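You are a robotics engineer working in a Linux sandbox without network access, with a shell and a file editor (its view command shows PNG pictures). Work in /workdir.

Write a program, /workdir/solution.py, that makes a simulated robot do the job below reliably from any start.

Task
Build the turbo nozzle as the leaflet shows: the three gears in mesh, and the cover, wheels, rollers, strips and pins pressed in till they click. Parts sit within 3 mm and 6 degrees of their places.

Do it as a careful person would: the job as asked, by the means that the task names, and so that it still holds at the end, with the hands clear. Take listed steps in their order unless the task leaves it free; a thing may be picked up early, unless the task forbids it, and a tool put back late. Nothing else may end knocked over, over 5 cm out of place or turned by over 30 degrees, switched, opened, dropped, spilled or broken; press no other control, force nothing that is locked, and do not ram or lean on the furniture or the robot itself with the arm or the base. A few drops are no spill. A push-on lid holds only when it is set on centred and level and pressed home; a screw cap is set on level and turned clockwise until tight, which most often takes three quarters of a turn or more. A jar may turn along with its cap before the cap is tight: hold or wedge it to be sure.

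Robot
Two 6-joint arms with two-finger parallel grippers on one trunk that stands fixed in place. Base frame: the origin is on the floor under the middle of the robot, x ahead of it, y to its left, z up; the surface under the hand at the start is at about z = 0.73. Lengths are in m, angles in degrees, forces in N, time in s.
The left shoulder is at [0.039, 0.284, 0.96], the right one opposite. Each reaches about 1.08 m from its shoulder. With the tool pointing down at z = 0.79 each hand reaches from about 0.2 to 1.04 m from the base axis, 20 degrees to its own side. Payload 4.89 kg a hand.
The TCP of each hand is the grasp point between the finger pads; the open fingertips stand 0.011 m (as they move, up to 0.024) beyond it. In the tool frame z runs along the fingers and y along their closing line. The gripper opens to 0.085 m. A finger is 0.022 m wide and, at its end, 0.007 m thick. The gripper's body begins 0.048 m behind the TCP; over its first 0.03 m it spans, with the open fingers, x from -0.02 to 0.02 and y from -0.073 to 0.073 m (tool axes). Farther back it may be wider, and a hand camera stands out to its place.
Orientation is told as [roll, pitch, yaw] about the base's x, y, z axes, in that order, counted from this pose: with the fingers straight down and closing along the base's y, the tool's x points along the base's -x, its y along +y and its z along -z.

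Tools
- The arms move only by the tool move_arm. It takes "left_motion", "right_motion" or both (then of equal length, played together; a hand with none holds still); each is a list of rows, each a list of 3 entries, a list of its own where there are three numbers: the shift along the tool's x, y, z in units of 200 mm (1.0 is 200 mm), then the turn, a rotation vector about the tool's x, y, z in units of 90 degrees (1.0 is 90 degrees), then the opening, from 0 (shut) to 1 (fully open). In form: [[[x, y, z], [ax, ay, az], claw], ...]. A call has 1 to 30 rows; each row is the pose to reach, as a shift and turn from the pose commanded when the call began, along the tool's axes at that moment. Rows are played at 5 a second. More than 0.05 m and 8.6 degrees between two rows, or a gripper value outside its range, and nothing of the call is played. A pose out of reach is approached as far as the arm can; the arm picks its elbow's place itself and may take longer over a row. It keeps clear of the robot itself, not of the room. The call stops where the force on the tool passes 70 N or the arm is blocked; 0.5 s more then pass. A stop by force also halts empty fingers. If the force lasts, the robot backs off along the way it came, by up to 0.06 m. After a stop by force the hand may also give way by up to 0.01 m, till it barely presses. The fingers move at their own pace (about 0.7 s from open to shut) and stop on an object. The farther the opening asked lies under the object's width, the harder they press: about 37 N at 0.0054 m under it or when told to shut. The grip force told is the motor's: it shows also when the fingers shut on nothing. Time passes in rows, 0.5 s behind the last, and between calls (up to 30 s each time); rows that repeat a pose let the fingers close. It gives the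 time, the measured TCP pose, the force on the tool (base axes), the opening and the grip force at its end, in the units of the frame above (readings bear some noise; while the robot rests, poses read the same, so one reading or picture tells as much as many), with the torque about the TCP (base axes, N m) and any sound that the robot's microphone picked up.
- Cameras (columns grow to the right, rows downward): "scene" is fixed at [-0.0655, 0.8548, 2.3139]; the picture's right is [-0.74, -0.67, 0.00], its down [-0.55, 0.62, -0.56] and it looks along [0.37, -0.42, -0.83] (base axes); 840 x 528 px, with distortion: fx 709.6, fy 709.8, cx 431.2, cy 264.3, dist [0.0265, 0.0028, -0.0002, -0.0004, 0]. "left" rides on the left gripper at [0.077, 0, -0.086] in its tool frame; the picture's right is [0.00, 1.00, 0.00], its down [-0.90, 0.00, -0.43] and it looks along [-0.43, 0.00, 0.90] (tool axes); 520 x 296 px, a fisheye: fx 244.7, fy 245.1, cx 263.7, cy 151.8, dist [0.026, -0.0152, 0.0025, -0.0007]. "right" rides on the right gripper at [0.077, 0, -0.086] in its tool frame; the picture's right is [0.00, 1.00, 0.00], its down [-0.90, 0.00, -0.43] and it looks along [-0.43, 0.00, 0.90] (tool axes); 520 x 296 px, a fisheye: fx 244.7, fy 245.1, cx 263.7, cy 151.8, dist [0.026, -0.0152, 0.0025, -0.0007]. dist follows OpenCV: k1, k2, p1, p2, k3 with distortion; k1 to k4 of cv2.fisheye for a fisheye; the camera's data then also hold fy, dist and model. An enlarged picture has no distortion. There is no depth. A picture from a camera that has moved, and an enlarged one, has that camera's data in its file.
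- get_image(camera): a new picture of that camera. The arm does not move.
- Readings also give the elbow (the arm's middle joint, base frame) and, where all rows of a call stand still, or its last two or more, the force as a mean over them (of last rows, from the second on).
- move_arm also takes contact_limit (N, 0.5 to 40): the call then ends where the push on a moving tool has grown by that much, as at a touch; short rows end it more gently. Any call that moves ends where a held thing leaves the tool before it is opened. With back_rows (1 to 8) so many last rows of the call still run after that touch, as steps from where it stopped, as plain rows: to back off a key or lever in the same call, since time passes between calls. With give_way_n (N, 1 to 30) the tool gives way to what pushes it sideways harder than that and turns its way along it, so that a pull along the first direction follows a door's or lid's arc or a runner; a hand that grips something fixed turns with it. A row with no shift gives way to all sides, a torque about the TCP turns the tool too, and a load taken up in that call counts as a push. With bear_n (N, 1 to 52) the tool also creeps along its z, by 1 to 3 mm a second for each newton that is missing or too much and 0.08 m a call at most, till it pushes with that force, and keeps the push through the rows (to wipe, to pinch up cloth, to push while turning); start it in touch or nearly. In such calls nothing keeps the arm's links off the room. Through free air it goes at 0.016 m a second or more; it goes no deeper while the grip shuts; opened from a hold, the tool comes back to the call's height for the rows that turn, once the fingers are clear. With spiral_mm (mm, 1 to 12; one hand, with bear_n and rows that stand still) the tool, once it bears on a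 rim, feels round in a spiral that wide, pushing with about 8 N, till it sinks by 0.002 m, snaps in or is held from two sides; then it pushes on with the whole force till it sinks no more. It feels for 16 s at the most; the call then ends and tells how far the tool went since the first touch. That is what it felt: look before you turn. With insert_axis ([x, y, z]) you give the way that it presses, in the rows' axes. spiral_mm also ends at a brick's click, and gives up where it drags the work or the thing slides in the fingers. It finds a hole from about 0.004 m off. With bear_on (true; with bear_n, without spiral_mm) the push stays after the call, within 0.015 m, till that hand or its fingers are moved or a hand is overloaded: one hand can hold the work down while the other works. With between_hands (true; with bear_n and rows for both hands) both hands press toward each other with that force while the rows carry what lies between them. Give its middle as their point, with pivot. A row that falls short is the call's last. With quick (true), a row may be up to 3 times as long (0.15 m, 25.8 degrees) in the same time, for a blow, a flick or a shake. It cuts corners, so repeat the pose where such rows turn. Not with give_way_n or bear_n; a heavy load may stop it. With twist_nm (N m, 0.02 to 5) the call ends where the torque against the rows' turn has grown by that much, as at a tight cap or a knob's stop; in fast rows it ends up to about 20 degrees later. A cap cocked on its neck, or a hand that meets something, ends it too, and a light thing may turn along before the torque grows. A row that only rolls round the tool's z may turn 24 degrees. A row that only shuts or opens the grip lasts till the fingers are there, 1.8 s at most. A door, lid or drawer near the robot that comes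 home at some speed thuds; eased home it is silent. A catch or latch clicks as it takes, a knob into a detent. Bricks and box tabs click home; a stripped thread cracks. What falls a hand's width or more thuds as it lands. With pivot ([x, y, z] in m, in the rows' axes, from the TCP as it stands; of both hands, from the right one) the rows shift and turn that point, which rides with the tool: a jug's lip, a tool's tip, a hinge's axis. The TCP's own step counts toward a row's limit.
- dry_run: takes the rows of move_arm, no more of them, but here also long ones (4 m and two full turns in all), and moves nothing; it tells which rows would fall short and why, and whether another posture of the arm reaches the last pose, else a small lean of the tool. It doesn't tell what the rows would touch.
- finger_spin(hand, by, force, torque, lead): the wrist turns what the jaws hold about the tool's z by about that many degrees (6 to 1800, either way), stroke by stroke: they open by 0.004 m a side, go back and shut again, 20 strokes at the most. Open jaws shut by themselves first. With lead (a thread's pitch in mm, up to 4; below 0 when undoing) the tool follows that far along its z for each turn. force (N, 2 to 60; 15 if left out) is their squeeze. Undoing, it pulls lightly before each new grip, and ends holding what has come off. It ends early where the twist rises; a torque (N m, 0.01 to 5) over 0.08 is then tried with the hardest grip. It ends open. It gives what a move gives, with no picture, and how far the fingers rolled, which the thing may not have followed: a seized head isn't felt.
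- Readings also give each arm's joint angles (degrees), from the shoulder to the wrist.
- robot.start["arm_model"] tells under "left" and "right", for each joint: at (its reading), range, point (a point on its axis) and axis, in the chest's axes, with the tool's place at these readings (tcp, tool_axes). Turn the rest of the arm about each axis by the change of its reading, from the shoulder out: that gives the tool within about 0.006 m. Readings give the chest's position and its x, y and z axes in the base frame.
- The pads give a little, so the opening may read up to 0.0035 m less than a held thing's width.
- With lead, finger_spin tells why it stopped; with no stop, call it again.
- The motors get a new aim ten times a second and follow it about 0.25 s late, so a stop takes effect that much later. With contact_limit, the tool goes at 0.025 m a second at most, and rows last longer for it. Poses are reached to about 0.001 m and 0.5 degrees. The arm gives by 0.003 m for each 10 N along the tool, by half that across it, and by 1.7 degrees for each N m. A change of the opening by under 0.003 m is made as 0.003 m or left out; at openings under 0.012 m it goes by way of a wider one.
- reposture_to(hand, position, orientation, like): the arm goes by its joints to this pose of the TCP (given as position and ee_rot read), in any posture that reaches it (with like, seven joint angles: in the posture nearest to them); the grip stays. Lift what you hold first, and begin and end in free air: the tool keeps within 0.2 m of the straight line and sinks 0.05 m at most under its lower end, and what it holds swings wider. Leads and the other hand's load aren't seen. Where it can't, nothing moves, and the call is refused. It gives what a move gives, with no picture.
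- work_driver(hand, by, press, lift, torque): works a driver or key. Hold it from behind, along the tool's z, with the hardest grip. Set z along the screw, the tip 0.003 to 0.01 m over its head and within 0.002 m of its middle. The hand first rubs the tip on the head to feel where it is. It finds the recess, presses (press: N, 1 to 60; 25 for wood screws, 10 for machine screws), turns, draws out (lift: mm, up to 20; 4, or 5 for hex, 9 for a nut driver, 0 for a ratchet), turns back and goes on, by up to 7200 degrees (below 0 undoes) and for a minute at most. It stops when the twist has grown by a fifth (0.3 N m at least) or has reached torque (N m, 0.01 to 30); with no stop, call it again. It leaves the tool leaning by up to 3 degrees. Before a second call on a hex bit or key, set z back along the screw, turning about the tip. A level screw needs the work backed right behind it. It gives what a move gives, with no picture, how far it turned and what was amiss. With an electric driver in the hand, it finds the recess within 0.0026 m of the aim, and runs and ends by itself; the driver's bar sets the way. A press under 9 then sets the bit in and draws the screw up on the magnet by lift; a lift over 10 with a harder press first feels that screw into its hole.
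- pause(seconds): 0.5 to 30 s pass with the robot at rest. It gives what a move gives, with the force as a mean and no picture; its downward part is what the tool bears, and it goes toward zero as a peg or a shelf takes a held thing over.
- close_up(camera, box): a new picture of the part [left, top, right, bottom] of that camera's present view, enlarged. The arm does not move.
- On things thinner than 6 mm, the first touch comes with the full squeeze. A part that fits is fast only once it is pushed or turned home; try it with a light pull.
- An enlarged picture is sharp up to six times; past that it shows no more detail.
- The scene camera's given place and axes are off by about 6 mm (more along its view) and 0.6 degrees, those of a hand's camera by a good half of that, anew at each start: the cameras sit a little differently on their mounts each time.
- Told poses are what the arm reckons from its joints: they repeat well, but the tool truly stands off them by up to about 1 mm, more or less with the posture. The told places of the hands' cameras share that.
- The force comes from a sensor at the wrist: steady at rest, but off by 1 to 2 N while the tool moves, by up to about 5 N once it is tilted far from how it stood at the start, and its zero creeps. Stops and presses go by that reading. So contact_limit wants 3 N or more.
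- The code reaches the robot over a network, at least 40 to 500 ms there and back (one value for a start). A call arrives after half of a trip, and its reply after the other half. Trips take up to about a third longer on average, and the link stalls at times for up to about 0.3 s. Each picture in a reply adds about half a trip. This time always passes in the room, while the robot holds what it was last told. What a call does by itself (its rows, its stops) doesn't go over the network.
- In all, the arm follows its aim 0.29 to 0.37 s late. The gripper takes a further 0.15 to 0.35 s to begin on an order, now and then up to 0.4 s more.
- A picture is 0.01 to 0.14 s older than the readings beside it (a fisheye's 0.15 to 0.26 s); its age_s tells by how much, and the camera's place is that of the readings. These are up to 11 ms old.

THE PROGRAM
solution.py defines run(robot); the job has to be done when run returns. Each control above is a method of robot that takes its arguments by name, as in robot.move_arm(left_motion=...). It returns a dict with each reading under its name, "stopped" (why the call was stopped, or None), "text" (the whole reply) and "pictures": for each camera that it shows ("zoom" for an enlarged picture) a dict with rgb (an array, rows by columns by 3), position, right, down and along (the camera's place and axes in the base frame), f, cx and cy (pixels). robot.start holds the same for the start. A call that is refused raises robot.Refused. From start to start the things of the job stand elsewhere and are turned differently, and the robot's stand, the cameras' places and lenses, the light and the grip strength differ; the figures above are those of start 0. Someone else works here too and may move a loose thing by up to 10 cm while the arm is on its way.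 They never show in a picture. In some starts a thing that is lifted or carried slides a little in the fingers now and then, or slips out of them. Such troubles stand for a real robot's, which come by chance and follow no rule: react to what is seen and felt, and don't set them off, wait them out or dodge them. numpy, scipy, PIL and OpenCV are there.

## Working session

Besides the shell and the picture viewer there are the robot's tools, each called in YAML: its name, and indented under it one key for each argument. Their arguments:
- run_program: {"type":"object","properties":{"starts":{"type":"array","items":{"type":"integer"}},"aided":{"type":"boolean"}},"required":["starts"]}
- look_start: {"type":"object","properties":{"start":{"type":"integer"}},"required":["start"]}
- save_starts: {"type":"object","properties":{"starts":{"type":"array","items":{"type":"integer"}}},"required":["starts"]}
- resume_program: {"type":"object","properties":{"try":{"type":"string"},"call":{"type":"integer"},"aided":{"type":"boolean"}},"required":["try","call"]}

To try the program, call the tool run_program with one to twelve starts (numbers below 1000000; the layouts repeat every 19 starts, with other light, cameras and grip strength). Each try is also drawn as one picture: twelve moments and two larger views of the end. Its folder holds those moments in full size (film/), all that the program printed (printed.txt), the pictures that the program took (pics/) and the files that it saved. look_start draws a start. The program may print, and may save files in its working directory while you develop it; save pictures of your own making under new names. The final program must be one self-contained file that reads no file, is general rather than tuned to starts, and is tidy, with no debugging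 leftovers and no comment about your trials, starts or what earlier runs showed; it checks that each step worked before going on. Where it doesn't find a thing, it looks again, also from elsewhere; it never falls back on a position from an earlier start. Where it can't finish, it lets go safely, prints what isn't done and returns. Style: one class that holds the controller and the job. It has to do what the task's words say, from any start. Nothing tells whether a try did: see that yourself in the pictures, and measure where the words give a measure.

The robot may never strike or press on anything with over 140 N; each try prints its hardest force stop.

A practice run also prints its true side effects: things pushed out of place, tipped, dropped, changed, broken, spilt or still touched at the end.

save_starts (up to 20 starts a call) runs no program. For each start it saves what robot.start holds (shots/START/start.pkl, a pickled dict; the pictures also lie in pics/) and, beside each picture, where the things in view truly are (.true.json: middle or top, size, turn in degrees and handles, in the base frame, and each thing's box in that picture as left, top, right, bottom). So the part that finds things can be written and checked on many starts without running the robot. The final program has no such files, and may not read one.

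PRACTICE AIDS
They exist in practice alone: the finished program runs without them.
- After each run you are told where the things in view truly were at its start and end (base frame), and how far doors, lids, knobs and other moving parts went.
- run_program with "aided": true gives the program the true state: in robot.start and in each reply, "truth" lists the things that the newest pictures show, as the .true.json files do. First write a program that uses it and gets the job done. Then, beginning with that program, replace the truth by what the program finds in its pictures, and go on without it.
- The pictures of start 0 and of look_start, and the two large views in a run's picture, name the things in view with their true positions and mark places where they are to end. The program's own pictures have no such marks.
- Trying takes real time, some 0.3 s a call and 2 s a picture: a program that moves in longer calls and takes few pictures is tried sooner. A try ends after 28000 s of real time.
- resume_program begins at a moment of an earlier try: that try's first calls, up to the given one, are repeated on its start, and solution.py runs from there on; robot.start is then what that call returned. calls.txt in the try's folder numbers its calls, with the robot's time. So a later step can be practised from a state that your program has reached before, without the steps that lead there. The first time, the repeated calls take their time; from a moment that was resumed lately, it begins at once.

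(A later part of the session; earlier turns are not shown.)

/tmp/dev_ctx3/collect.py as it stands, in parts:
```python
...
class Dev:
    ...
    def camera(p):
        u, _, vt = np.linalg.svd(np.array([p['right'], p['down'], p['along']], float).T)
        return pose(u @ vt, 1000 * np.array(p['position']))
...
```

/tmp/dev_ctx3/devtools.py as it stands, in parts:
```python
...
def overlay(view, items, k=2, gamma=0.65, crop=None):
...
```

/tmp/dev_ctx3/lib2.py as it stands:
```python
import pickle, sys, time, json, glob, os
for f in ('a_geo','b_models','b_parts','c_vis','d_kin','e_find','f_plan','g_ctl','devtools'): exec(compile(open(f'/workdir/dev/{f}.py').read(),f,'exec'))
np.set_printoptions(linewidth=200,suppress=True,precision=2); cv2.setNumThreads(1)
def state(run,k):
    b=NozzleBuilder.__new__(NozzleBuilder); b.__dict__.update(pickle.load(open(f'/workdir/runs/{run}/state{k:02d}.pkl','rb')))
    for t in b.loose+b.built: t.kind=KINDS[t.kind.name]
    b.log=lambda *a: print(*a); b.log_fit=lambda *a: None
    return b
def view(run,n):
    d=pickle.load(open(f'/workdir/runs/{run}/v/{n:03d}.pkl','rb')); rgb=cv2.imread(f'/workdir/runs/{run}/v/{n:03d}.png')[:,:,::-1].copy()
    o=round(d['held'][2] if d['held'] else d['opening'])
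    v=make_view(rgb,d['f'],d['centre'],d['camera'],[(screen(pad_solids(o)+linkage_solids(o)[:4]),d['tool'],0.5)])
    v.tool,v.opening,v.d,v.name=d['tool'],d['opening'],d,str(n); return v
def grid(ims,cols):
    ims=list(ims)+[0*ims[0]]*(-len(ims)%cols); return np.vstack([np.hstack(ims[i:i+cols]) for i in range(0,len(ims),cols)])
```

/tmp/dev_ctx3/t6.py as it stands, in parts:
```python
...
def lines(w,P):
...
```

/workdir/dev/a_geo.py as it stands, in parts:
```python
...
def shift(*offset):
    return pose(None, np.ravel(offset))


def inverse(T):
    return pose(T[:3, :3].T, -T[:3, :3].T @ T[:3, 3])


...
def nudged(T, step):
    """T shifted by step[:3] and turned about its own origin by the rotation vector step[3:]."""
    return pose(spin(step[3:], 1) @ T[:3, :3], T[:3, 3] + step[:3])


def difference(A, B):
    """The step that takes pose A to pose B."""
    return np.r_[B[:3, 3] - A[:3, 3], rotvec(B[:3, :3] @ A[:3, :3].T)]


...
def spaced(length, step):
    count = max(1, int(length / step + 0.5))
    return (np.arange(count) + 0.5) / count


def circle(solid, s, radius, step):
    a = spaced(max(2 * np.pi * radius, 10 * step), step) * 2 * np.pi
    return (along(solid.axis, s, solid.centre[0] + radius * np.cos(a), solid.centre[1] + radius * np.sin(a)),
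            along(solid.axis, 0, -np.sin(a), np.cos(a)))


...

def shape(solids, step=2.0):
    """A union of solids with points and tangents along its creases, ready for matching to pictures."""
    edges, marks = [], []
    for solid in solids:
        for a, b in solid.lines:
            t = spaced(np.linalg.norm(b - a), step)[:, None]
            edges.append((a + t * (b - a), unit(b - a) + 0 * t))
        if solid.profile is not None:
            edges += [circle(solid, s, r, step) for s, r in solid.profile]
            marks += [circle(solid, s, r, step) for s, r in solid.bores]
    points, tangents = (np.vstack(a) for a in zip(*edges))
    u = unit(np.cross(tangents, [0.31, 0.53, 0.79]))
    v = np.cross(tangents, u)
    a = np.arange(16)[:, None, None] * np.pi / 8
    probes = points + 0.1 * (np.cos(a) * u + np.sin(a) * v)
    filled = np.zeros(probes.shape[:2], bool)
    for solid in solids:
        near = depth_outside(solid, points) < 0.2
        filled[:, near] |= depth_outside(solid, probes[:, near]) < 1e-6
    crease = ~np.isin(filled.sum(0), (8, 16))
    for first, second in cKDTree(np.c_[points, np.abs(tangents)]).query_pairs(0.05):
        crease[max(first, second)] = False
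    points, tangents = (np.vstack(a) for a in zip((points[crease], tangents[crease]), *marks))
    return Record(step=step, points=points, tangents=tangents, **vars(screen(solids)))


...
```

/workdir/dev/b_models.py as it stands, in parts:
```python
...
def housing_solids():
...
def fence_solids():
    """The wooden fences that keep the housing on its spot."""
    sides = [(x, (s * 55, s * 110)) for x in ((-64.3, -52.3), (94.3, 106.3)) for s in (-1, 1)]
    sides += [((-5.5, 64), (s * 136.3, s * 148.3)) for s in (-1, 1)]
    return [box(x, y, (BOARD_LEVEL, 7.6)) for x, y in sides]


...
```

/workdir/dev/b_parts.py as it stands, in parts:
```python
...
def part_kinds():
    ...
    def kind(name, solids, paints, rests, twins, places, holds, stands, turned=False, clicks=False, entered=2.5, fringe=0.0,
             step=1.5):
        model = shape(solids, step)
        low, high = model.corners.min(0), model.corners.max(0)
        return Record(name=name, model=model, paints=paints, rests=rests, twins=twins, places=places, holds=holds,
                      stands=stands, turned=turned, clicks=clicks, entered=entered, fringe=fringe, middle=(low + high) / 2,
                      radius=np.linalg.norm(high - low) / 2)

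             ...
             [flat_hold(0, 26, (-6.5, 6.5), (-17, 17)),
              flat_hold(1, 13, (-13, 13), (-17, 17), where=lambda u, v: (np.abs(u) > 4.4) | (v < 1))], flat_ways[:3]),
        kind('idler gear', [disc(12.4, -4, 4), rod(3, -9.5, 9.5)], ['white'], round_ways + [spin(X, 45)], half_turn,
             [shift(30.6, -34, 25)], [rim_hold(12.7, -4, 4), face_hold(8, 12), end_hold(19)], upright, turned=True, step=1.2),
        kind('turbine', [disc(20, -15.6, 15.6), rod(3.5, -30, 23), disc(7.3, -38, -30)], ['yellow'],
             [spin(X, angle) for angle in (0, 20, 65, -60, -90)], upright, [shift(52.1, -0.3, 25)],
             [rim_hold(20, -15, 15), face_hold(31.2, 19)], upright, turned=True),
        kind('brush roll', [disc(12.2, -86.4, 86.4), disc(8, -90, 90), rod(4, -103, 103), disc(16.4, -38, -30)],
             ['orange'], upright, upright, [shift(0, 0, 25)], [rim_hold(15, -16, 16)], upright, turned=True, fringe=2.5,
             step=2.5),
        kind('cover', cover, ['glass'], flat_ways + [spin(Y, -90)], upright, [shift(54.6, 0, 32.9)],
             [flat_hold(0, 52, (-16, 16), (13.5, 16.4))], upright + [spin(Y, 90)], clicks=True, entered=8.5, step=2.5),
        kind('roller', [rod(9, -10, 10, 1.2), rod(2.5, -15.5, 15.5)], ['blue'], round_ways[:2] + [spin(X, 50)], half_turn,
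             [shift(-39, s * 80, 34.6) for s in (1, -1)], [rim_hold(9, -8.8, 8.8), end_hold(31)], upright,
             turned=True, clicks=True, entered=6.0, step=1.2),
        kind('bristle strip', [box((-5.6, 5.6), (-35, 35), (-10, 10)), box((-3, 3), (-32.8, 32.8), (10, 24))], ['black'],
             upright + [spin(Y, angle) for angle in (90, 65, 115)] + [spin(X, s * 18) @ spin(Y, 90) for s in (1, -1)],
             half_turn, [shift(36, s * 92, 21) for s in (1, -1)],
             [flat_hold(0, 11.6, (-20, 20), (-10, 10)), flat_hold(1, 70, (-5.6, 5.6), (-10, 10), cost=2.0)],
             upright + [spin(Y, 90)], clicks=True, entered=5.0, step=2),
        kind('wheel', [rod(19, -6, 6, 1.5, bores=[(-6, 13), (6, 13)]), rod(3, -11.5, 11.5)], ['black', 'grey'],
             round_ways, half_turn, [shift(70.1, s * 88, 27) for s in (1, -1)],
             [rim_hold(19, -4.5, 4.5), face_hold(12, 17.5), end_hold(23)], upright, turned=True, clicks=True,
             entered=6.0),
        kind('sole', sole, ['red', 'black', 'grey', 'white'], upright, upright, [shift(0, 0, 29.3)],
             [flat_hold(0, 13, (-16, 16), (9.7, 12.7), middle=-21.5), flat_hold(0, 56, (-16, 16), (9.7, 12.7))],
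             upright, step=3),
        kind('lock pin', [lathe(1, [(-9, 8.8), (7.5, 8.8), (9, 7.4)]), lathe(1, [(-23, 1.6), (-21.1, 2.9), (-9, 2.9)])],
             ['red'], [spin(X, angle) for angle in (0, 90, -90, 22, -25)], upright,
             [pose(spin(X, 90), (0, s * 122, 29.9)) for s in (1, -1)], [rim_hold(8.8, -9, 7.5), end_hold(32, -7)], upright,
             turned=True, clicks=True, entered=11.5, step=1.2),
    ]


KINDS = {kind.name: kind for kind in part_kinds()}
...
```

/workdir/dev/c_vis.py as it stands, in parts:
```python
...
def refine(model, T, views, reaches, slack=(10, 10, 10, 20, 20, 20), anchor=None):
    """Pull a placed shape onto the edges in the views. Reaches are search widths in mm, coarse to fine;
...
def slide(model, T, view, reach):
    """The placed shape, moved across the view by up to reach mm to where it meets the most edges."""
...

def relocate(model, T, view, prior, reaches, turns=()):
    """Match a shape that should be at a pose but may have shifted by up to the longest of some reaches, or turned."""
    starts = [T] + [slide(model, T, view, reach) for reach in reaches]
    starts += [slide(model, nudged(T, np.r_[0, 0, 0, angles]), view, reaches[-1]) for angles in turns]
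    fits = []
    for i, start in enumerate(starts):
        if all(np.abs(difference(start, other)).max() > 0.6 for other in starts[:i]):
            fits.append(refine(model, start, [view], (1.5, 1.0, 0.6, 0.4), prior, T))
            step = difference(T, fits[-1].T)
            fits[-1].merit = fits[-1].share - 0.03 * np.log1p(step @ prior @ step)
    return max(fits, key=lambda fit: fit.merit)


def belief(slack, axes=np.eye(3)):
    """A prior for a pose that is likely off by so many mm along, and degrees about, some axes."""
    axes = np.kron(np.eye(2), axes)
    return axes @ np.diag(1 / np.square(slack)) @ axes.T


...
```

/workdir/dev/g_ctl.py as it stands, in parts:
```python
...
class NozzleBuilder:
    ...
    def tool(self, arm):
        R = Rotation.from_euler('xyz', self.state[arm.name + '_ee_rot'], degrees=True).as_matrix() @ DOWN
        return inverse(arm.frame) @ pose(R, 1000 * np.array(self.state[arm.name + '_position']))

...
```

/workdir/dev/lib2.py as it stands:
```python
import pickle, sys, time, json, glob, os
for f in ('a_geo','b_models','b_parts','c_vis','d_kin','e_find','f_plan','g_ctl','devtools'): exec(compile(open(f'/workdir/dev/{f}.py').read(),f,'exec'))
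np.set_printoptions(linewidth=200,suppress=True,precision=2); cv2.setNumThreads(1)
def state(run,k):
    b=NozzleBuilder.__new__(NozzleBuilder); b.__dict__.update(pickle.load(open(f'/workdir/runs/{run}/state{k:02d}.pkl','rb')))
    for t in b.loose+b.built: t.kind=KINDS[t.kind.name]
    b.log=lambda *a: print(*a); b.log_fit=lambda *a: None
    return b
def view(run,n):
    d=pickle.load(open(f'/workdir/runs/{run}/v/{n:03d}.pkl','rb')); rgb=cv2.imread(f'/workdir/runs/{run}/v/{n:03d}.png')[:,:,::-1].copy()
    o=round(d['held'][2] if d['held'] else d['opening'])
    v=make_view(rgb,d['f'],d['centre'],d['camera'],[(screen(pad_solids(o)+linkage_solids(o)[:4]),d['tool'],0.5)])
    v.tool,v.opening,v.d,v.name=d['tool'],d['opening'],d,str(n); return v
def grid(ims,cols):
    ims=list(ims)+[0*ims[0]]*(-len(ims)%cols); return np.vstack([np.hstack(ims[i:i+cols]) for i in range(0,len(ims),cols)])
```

View /workdir/pics/m.png

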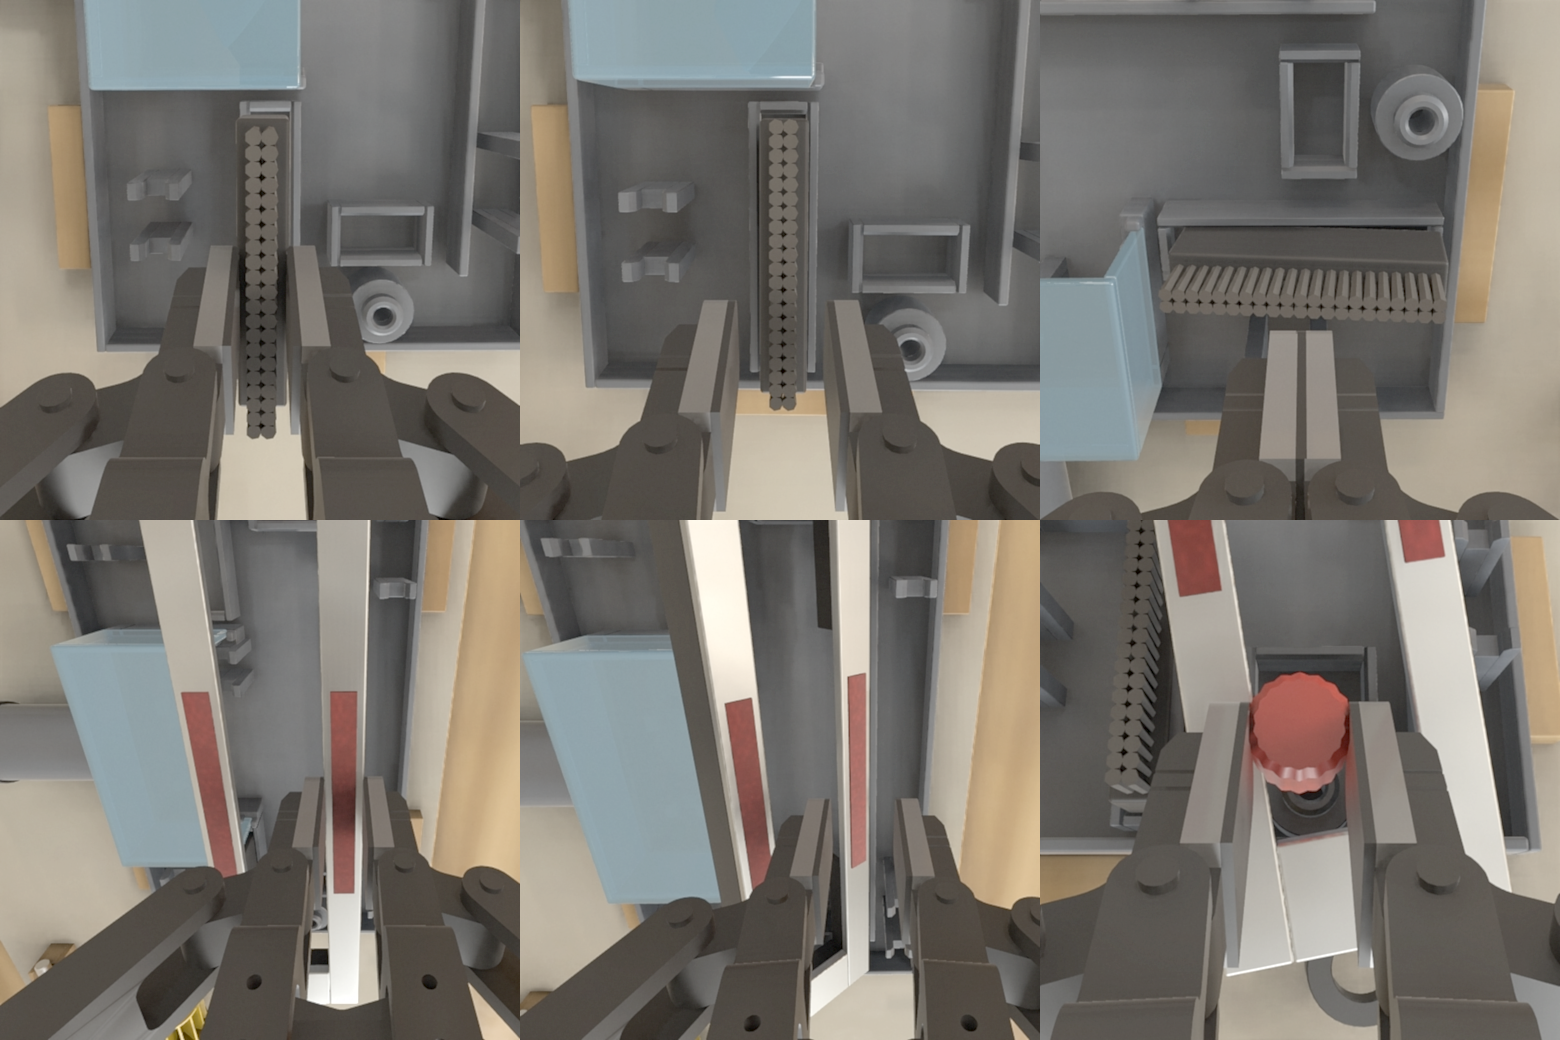

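```bash
cd /workdir; export OMP_NUM_THREADS=1 OPENBLAS_NUM_THREADS=1; cat > dev/t21.py <<'E'
exec(open('/workdir/dev/lib2.py').read())
PURE=shape(housing_solids()); ims=[]
for run,n in (('015_start22',33),('015_start22',39),('015_start21',33),('015_start21',39)):
    v=view(run,n); name,grip,w=v.d['held']; kind=KINDS[name]
    exp=v.tool@inverse(grip); R=v.tool[:3,:3]
    fit=relocate(kind.model,exp,v,belief((1.5,0.4,0.7,1,6,1),R),(3,12),[R[:,1]*a for a in (-28,-14,14,28)])
    v.screens+=[(kind.model,fit.T,1.0)]+[(KINDS[k].model,T,-0.9) for k,T in v.d['built']]
    spot=shift(fit.T[:3,3]-32*Z); seen=[]
    for dx in (-3,0,3):
      for dy in (-4,-2,0,2,4):
        fr=refine(PURE,shift(dx,dy,0),[v],(1.5,1,.6,.4),belief((3,3,1.0,0.2,0.2,0.3)),np.eye(4)); seen.append((fr.share,difference(spot,fr.T@spot),fr))
    seen.sort(key=lambda s:-s[0]); last=[]
    for s in seen:
        if all(np.abs(s[1]-l).max()>0.4 for l in last): last.append(s[1]); print(run,n,'%.2f'%s[0],s[1]) if len(last)<4 else 0
    if n==33: ims.append(cv2.resize(overlay(v,[(PURE,seen[0][2].T),(kind.model,fit.T)],k=2)[0:1040,200:980],(585,780),interpolation=cv2.INTER_AREA))
a=[cv2.resize(cv2.imread(f'runs/015_start24/v/{n:03d}.png'),(390,390)) for n in (33,35)]
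cv2.imwrite('pics/m.png',np.hstack(ims+[np.vstack(a)]))
E
python3 dev/t21.py; grep -h "housing \(right\|left\)\|pads" runs/015_start2[0-5]/log.txt | cut -c1-100
```

```text
015_start22 33 0.74 [-2.58  2.25  0.41  0.21  0.03  0.24]
015_start22 33 0.49 [-2.54 -1.33  0.39  0.2   0.03  0.15]
015_start22 33 0.49 [-2.58  0.82  0.36  0.15  0.01  0.24]
015_start22 39 0.68 [-1.25  2.97  0.68  0.2   0.08  0.07]
015_start22 39 0.53 [-1.36 -2.12  0.7   0.22 -0.    0.1 ]
015_start22 39 0.52 [-3.74  3.09  0.08  0.04  0.12 -0.03]
015_start21 33 0.64 [-0.34 -1.02  0.36  0.11  0.01 -0.1 ]
015_start21 33 0.40 [-0.33  1.18  0.37  0.04 -0.01 -0.11]
015_start21 33 0.38 [-0.35 -3.44  0.31 -0.05 -0.07 -0.11]
015_start21 39 0.57 [-2.42 -3.2   0.3  -0.    0.07  0.16]
015_start21 39 0.41 [ 0.48 -3.15  0.32 -0.05  0.08  0.09]
015_start21 39 0.37 [-2.53  1.59  0.31  0.04  0.01  0.25]
   14 pads right [ 3.26 -1.75 -2.22 -0.31 -0.09  0.1 ] 0.86
   27 housing right [590.21 -10.1  743.34   0.02   0.07   0.18] 0.69
   73 pads left [-0.54  0.14 -0.44  0.3   0.32  0.27] 0.87
   86 housing left [591.3   -9.95 741.96   0.03  -0.1   -0.02] 0.67
   13 pads right [ 3.14  4.3  -1.63 -0.31 -0.3   0.14] 0.82
   24 housing right [541.22 -59.97 743.25   0.11  -0.04   0.01] 0.65
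   66 pads left [ 0.87 -0.91 -0.88 -0.04 -0.1   0.42] 0.90
   77 housing left [540.28 -60.17 742.84   0.01   0.19   0.06] 0.72
   13 pads right [ 0.92 -0.47  2.81  0.06  0.19  0.04] 0.87
   24 housing right [541.49 -59.62 743.52   0.02  -0.21  -0.09] 0.72
   67 pads left [-1.88  0.62 -3.86  0.1  -0.05  0.12] 0.87
   78 housing left [541.51 -60.46 742.58  -0.01  -0.16  -0.06] 0.71
   14 pads right [ 4.46 -1.68 -6.15 -0.18  0.17 -0.14] 0.87
   26 housing right [540.94  -9.55 742.91   0.08   0.04   0.16] 0.69
   74 pads left [-0.55  3.27  7.56 -0.21  0.11 -0.05] 0.84
   86 housing left [541.49 -10.63 743.27  -0.14  -0.16   0.07] 0.63
   11 pads right [ 1.22 -0.72  5.09  0.11  0.15 -0.02] 0.77
   22 housing right [640.04  40.33 742.82   0.18   0.07   0.39] 0.59
   69 pads left [-3.35  0.45  3.89 -0.31 -0.05  0.09] 0.87
   79 housing left [641.25  39.63 742.21   0.05  -0.16   0.04] 0.71
   11 pads right [ 0.41 -1.17  2.14 -0.02 -0.02 -0.13] 0.80
   21 housing right [640.26 -59.3  743.65   0.07   0.17   0.56] 0.62
   56 pads left [-1.9   3.33  9.08 -0.07  0.07  0.11] 0.88
   66 housing left [640.34 -59.77 743.25   0.14   0.15  -0.11] 0.67
```

View /workdir/pics/m.png

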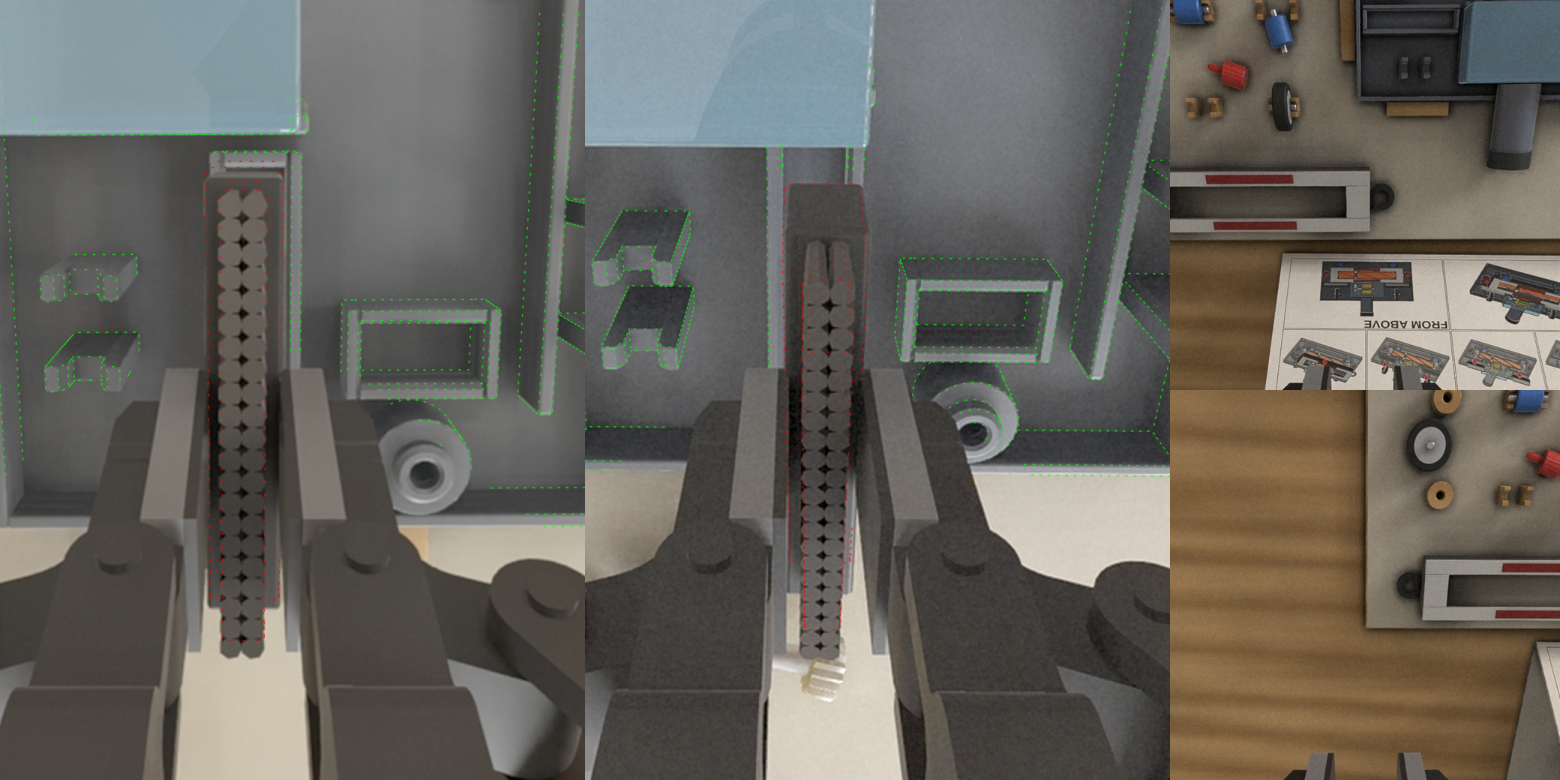

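```bash
cd /workdir; export OMP_NUM_THREADS=1 OPENBLAS_NUM_THREADS=1; cat > dev/ed.py <<'E'
def subf(f,a,b):
    f='/workdir/dev/'+f+'.py'; s=open(f).read(); assert a in s,(f,a); open(f,'w').write(s.replace(a,b,1))
def cutf(f,a,b,new):
    f='/workdir/dev/'+f+'.py'; s=open(f).read(); i=s.index(a); j=s.index(b,i); open(f,'w').write(s[:i]+new+s[j:])
E
python3 - <<'E'
exec(open('/workdir/dev/ed.py').read())
subf('a_geo','''def shape(solids, step=2.0):
    """A union of solids with points and tangents along its creases, ready for matching to pictures."""''','''def shape(solids, step=2.0):
    """A union of solids with points and tangents along its creases, ready for matching to pictures.
    The points lie a step apart, and two steps on long lines."""''')
subf('a_geo',"    count = max(1, int(length / step + 0.5))","    count = max(1, int(length / step / (2 if length > 60 else 1) + 0.5))")
subf('a_geo',"a = spaced(max(2 * np.pi * radius, 10 * step), step) * 2 * np.pi","count = max(10, round(2 * np.pi * radius / step))\n    a = (np.arange(count) + 0.5) * 2 * np.pi / count")
subf('b_parts',"entered=5.0, step=2)","entered=5.0, step=1.2)")
subf('b_parts',"upright, step=3)","upright, step=2)")
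subf('b_parts',"entered=8.5, step=2.5)","entered=8.5, step=1.8)")
subf('b_parts',"fringe=2.5,\n             step=2.5)","fringe=2.5,\n             step=2)")
cutf('c_vis','def relocate(','def belief(','''def relocate(model, T, views, prior, reaches, turns=()):
    """Match a shape that should be at a pose but may have shifted by up to the longest of some reaches, or turned."""
    view, tried, fits = views[-1], [], []

    def attempt(starts):
        for start in starts:
            if all(np.abs(difference(start, other)).max() > 0.7 for other in tried):
                fit = refine(model, start, views, (1.3, 0.8, 0.5, 0.4), prior, T)
                step = difference(T, fit.T)
                fit.merit = fit.share - 0.02 * np.log1p(step @ prior @ step)
                tried.extend([start, fit.T])
                fits.append(fit)
        return max(fits, key=lambda fit: fit.merit)

    attempt([T] + [slide(model, T, view, reach) for reach in reaches])
    best = attempt([slide(model, nudged(T, np.r_[0, 0, 0, angles]), view, reaches[-1]) for angles in turns])
    return attempt([shift(offset * axis) @ best.T for axis in view.camera[:3, :2].T for offset in (-1.6, 1.6, -3.2, 3.2)])


''')
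E
cat > dev/t20.py <<'E'
exec(open('/workdir/dev/lib2.py').read())
PURE=shape(housing_solids()); FEN=shape(fence_solids(),1.0); ims=[]
for run in ['013_start0']+['015_start2%d'%i for i in range(6)]:
  for f in sorted(glob.glob(f'runs/{run}/v/*_align.jpg')+glob.glob(f'runs/{run}/v/*_setdown.jpg')):
    n=int(f.split('/')[-1][:3]); v=view(run,n); name,grip,w=v.d['held']; kind=KINDS[name]; t0=time.time()
    if name not in ('bristle strip','sole') or n>91 and run[2]=='5': continue
    exp=v.tool@inverse(grip); R=v.tool[:3,:3]
    fit=relocate(kind.model,exp,[v],belief((1.5,0.4,0.7,1,6,1),R),(3,12),[R[:,1]*a for a in (-28,-14,14,28)]); t1=time.time()
    ax=np.kron(np.eye(2),R); out=''
    if 'align' in f:
        v.screens+=[(kind.model,fit.T,1.0)]+[(KINDS[k].model,T,-0.9) for k,T in v.d['built'] if k!='brush roll']
        spot=shift(fit.T[:3,3]-32*Z)
        fr=relocate(PURE,np.eye(4),[v],belief((2,2,0.7,0.1,0.1,0.3)),(2,5)); t2=time.time()
        v.screens.append((PURE,fr.T,0)); fe=refine(FEN,fr.T,[v],(2,1,.6,.4),(2,2,.1,.01,.01,.01))
        out='| %s %.2f t%.1f fence %s %d'%(difference(spot,fr.T@spot)[[0,1,2,5]],fr.share,t2-t1,difference(fr.T,fe.T)[:2],fe.total)
    print(run[-2:],n,name[:5],(ax.T@difference(exp,fit.T)).round(1),'%.2f t%.1f'%(fit.share,t1-t0),out)
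    if name!='sole' and run[2]=='5': v.name=run[-2:]+'/%d'%n; ims.append(cv2.resize(overlay(v,[(kind.model,fit.T)],k=1),(390,390),interpolation=cv2.INTER_AREA))
cv2.imwrite('pics/m.png',grid(ims[:12],4))
E
python3 dev/t20.py
```

```text
t0 78 brist [-0.6 -0.2  0.1 -1.8  2.4  0.8] 0.68 t0.2 
t0 82 brist [ 0.7 -0.6 -0.7 -0.6  3.2  0.6] 0.71 t0.2 | [ 1.35 -0.43 -0.03 -0.19] 0.70 t0.5 fence [-0.7  -0.57] 61
t0 87 brist [ 1.3 -0.2  0.7 -0.1 -1.1 -0. ] 0.83 t0.2 
t0 91 brist [ 3.  -0.6  0.7 -0.8 -1.8 -0.7] 0.76 t0.1 | [ 0.61 -0.51  0.42 -0.21] 0.74 t0.5 fence [-0.82 -0.9 ] 172
t0 134 sole [-0.  -0.5  0.4 -0.7 -0.1 -0. ] 0.85 t0.2 | [ 1.62 -0.62 -0.17 -0.11] 0.64 t0.9 fence [-1.19 -0.98] 111
20 29 brist [ 0.3 -0.7 -0.3  0.   0.3  0.1] 0.66 t0.1 
20 33 brist [-0.4  0.1 -0.6  0.8  3.   0. ] 0.72 t0.2 | [-1.25  1.13 -0.45  0.08] 0.69 t0.5 fence [ 1.09 -0.08] 90
20 38 sole [-0.4  0.5  0.2  0.2 -0.3  0.1] 0.82 t0.2 | [-1.05  1.05 -0.67  0.15] 0.64 t0.9 fence [ 0.9  -0.34] 122
20 39 sole [ 0.1 -0.1 -1.2  1.3  1.3 -0.1] 0.83 t0.3 | [-0.92  0.88 -0.69  0.1 ] 0.64 t0.9 fence [ 0.61 -0.3 ] 122
21 29 brist [-0.   0.3 -0.3 -0.6 -2.5 -0.3] 0.83 t0.2 
21 33 brist [ 3.7  0.7  0.5  0.3 13.  -0.6] 0.62 t0.2 | [-0.35 -0.99  0.29 -0.1 ] 0.64 t0.5 fence [ 0.08 -0.01] 88
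21 34 brist [  1.2  -0.4  -0.1  -0.4 -10.8   1.1] 0.65 t0.2 | [-0.65 -1.11  0.12 -0.04] 0.67 t0.4 fence [ 0.61 -0.05] 80
21 39 sole [ 0.9  0.4  2.   1.2  0.5 -0.3] 0.70 t0.3 | [-2.38 -3.18  0.18  0.13] 0.56 t0.9 fence [1.45 0.94] 133
21 40 sole [-0.2 -0.1  1.3  0.   0.1  0. ] 0.81 t0.3 | [-2.21 -2.94  0.24  0.07] 0.55 t1.0 fence [1.39 0.77] 129
22 29 brist [-5.6  0.1 -0.9 -0.  15.1  0.2] 0.53 t0.1 
22 33 brist [-0.1 -0.3 -0.  -0.2 -2.2 -0.3] 0.71 t0.1 | [-2.58  2.28  0.38  0.26] 0.73 t0.5 fence [1.46 0.2 ] 94
22 39 sole [-0.9  0.1 -0.1  0.2 -0.6  0. ] 0.87 t0.2 | [-1.24  3.04  0.53  0.04] 0.67 t0.9 fence [ 0.52 -0.79] 116
23 29 brist [-1.7 -0.  -0.2 -0.4 -0.7 -0.3] 0.63 t0.2 
23 33 brist [ 0.2  0.7 -0.2 -1.1  3.2  0.1] 0.75 t0.2 | [-0.79 -0.7  -0.16 -0.08] 0.72 t0.4 fence [ 0.9  -0.45] 88
23 38 sole [ 0.2  0.2 -0.7  0.6 -0.  -0.5] 0.82 t0.3 | [-0.88 -0.22 -0.21 -0.19] 0.64 t0.7 fence [ 0.97 -0.93] 145
24 29 brist [-0.3  1.1 -0.6  1.9 -0.9  0.3] 0.61 t0.2 | [-0.37  0.23 -0.33  0.04] 0.59 t0.4 fence [ 0.45 -0.01] 88
24 51 sole [-0.2  0.8  0.4  0.1 -0.3  0.2] 0.78 t0.2 | [-0.54  0.27 -0.33  0.07] 0.55 t0.7 fence [ 0.05 -0.25] 113
24 52 sole [-0.2  0.2  0.   0.2  1.5 -0. ] 0.59 t0.3 | [-0.02  0.55 -0.26 -0.11] 0.54 t0.8 fence [-0.5  -0.62] 109
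25 29 brist [ 0.9 -0.4 -0.9 -0.3  4.9 -0.2] 0.71 t0.2 
25 33 brist [ 4.9  1.8  0.1 -0.7 12.1 -0.3] 0.69 t0.2 | [-1.43  0.85 -0.2  -0.1 ] 0.64 t0.4 fence [ 0.88 -0.55] 90
25 38 sole [ 0.5  1.1 -0.4  1.  -0.   0.2] 0.79 t0.3 | [-1.68  1.38 -0.66 -0.18] 0.59 t0.8 fence [ 0.54 -0.52] 138
```

View /workdir/pics/m.png

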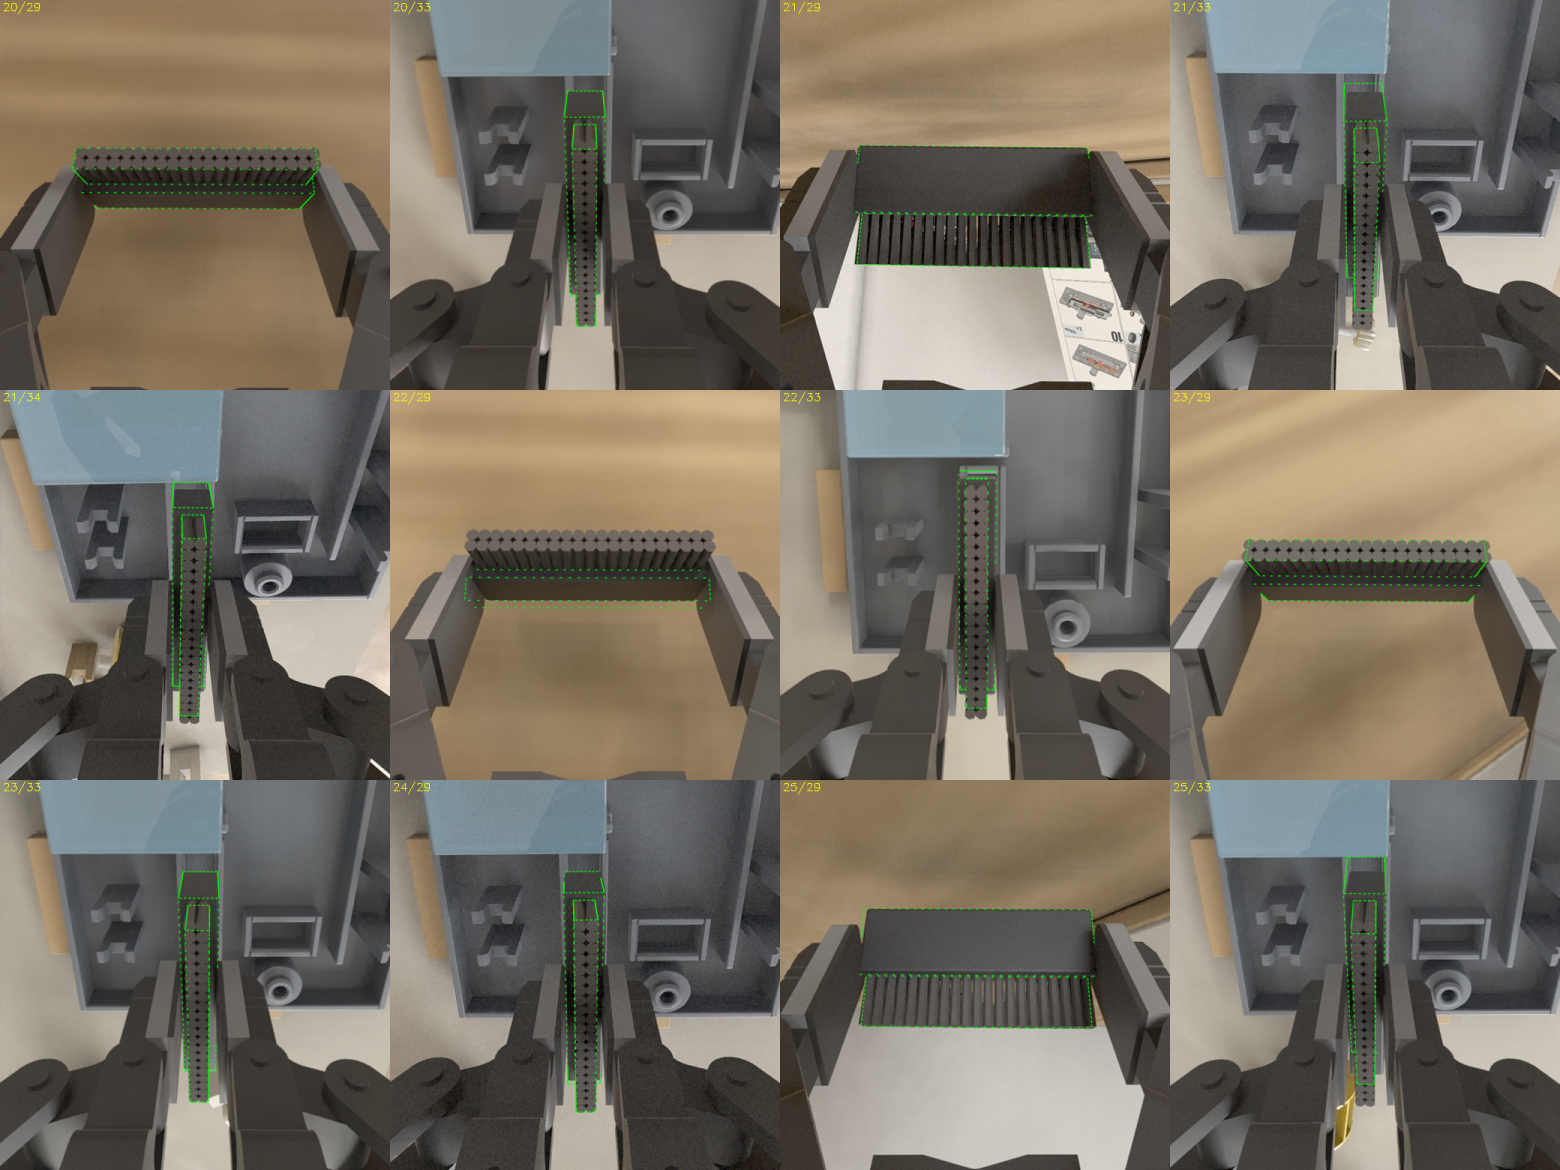

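```bash
cd /workdir; export OMP_NUM_THREADS=1 OPENBLAS_NUM_THREADS=1; grep -h -B1 "gripped 11" runs/015_start2[0-5]/log.txt runs/013_start0/log.txt | grep before; python3 - <<'E'
import cv2,numpy as np
def L(s,n,t): 
    im=cv2.imread(f'runs/015_start{s}/v/{n:03d}_{t}.jpg'); return cv2.resize(im[30:520,140:380],(384,784),interpolation=cv2.INTER_CUBIC)
cv2.imwrite('pics/m.png',np.hstack([L(22,32,'pregrip'),L(21,32,'pregrip'),L(25,32,'pregrip'),L(20,32,'pregrip')]))
E
```

```text
  223 before grip [-0.29 -0.89  0.28 -1.08 -1.63  0.21] 0.74 247
  202 before grip [-0.21 -0.3  -0.19  1.21 -0.13 -0.02] 0.76 205
  209 before grip [-0.52  0.09 -0.1  -0.01 -1.29  0.29] 0.75 198
  225 before grip [-0.21 -0.64 -0.18  0.55 -0.73 -0.15] 0.72 167
  162 before grip [-0.17  0.85 -0.18  0.74 -1.42 -0.4 ] 0.69 205
  181 before grip [-0.27  0.25 -0.06  0.19 -1.06 -0.07] 0.80 169
  738 before grip [-0.24  0.01  0.52 -0.26 -0.09 -0.06] 0.77 203
  846 before grip [ 0.28 -1.12  0.06 -0.16  1.25 -0.18] 0.65 150
```

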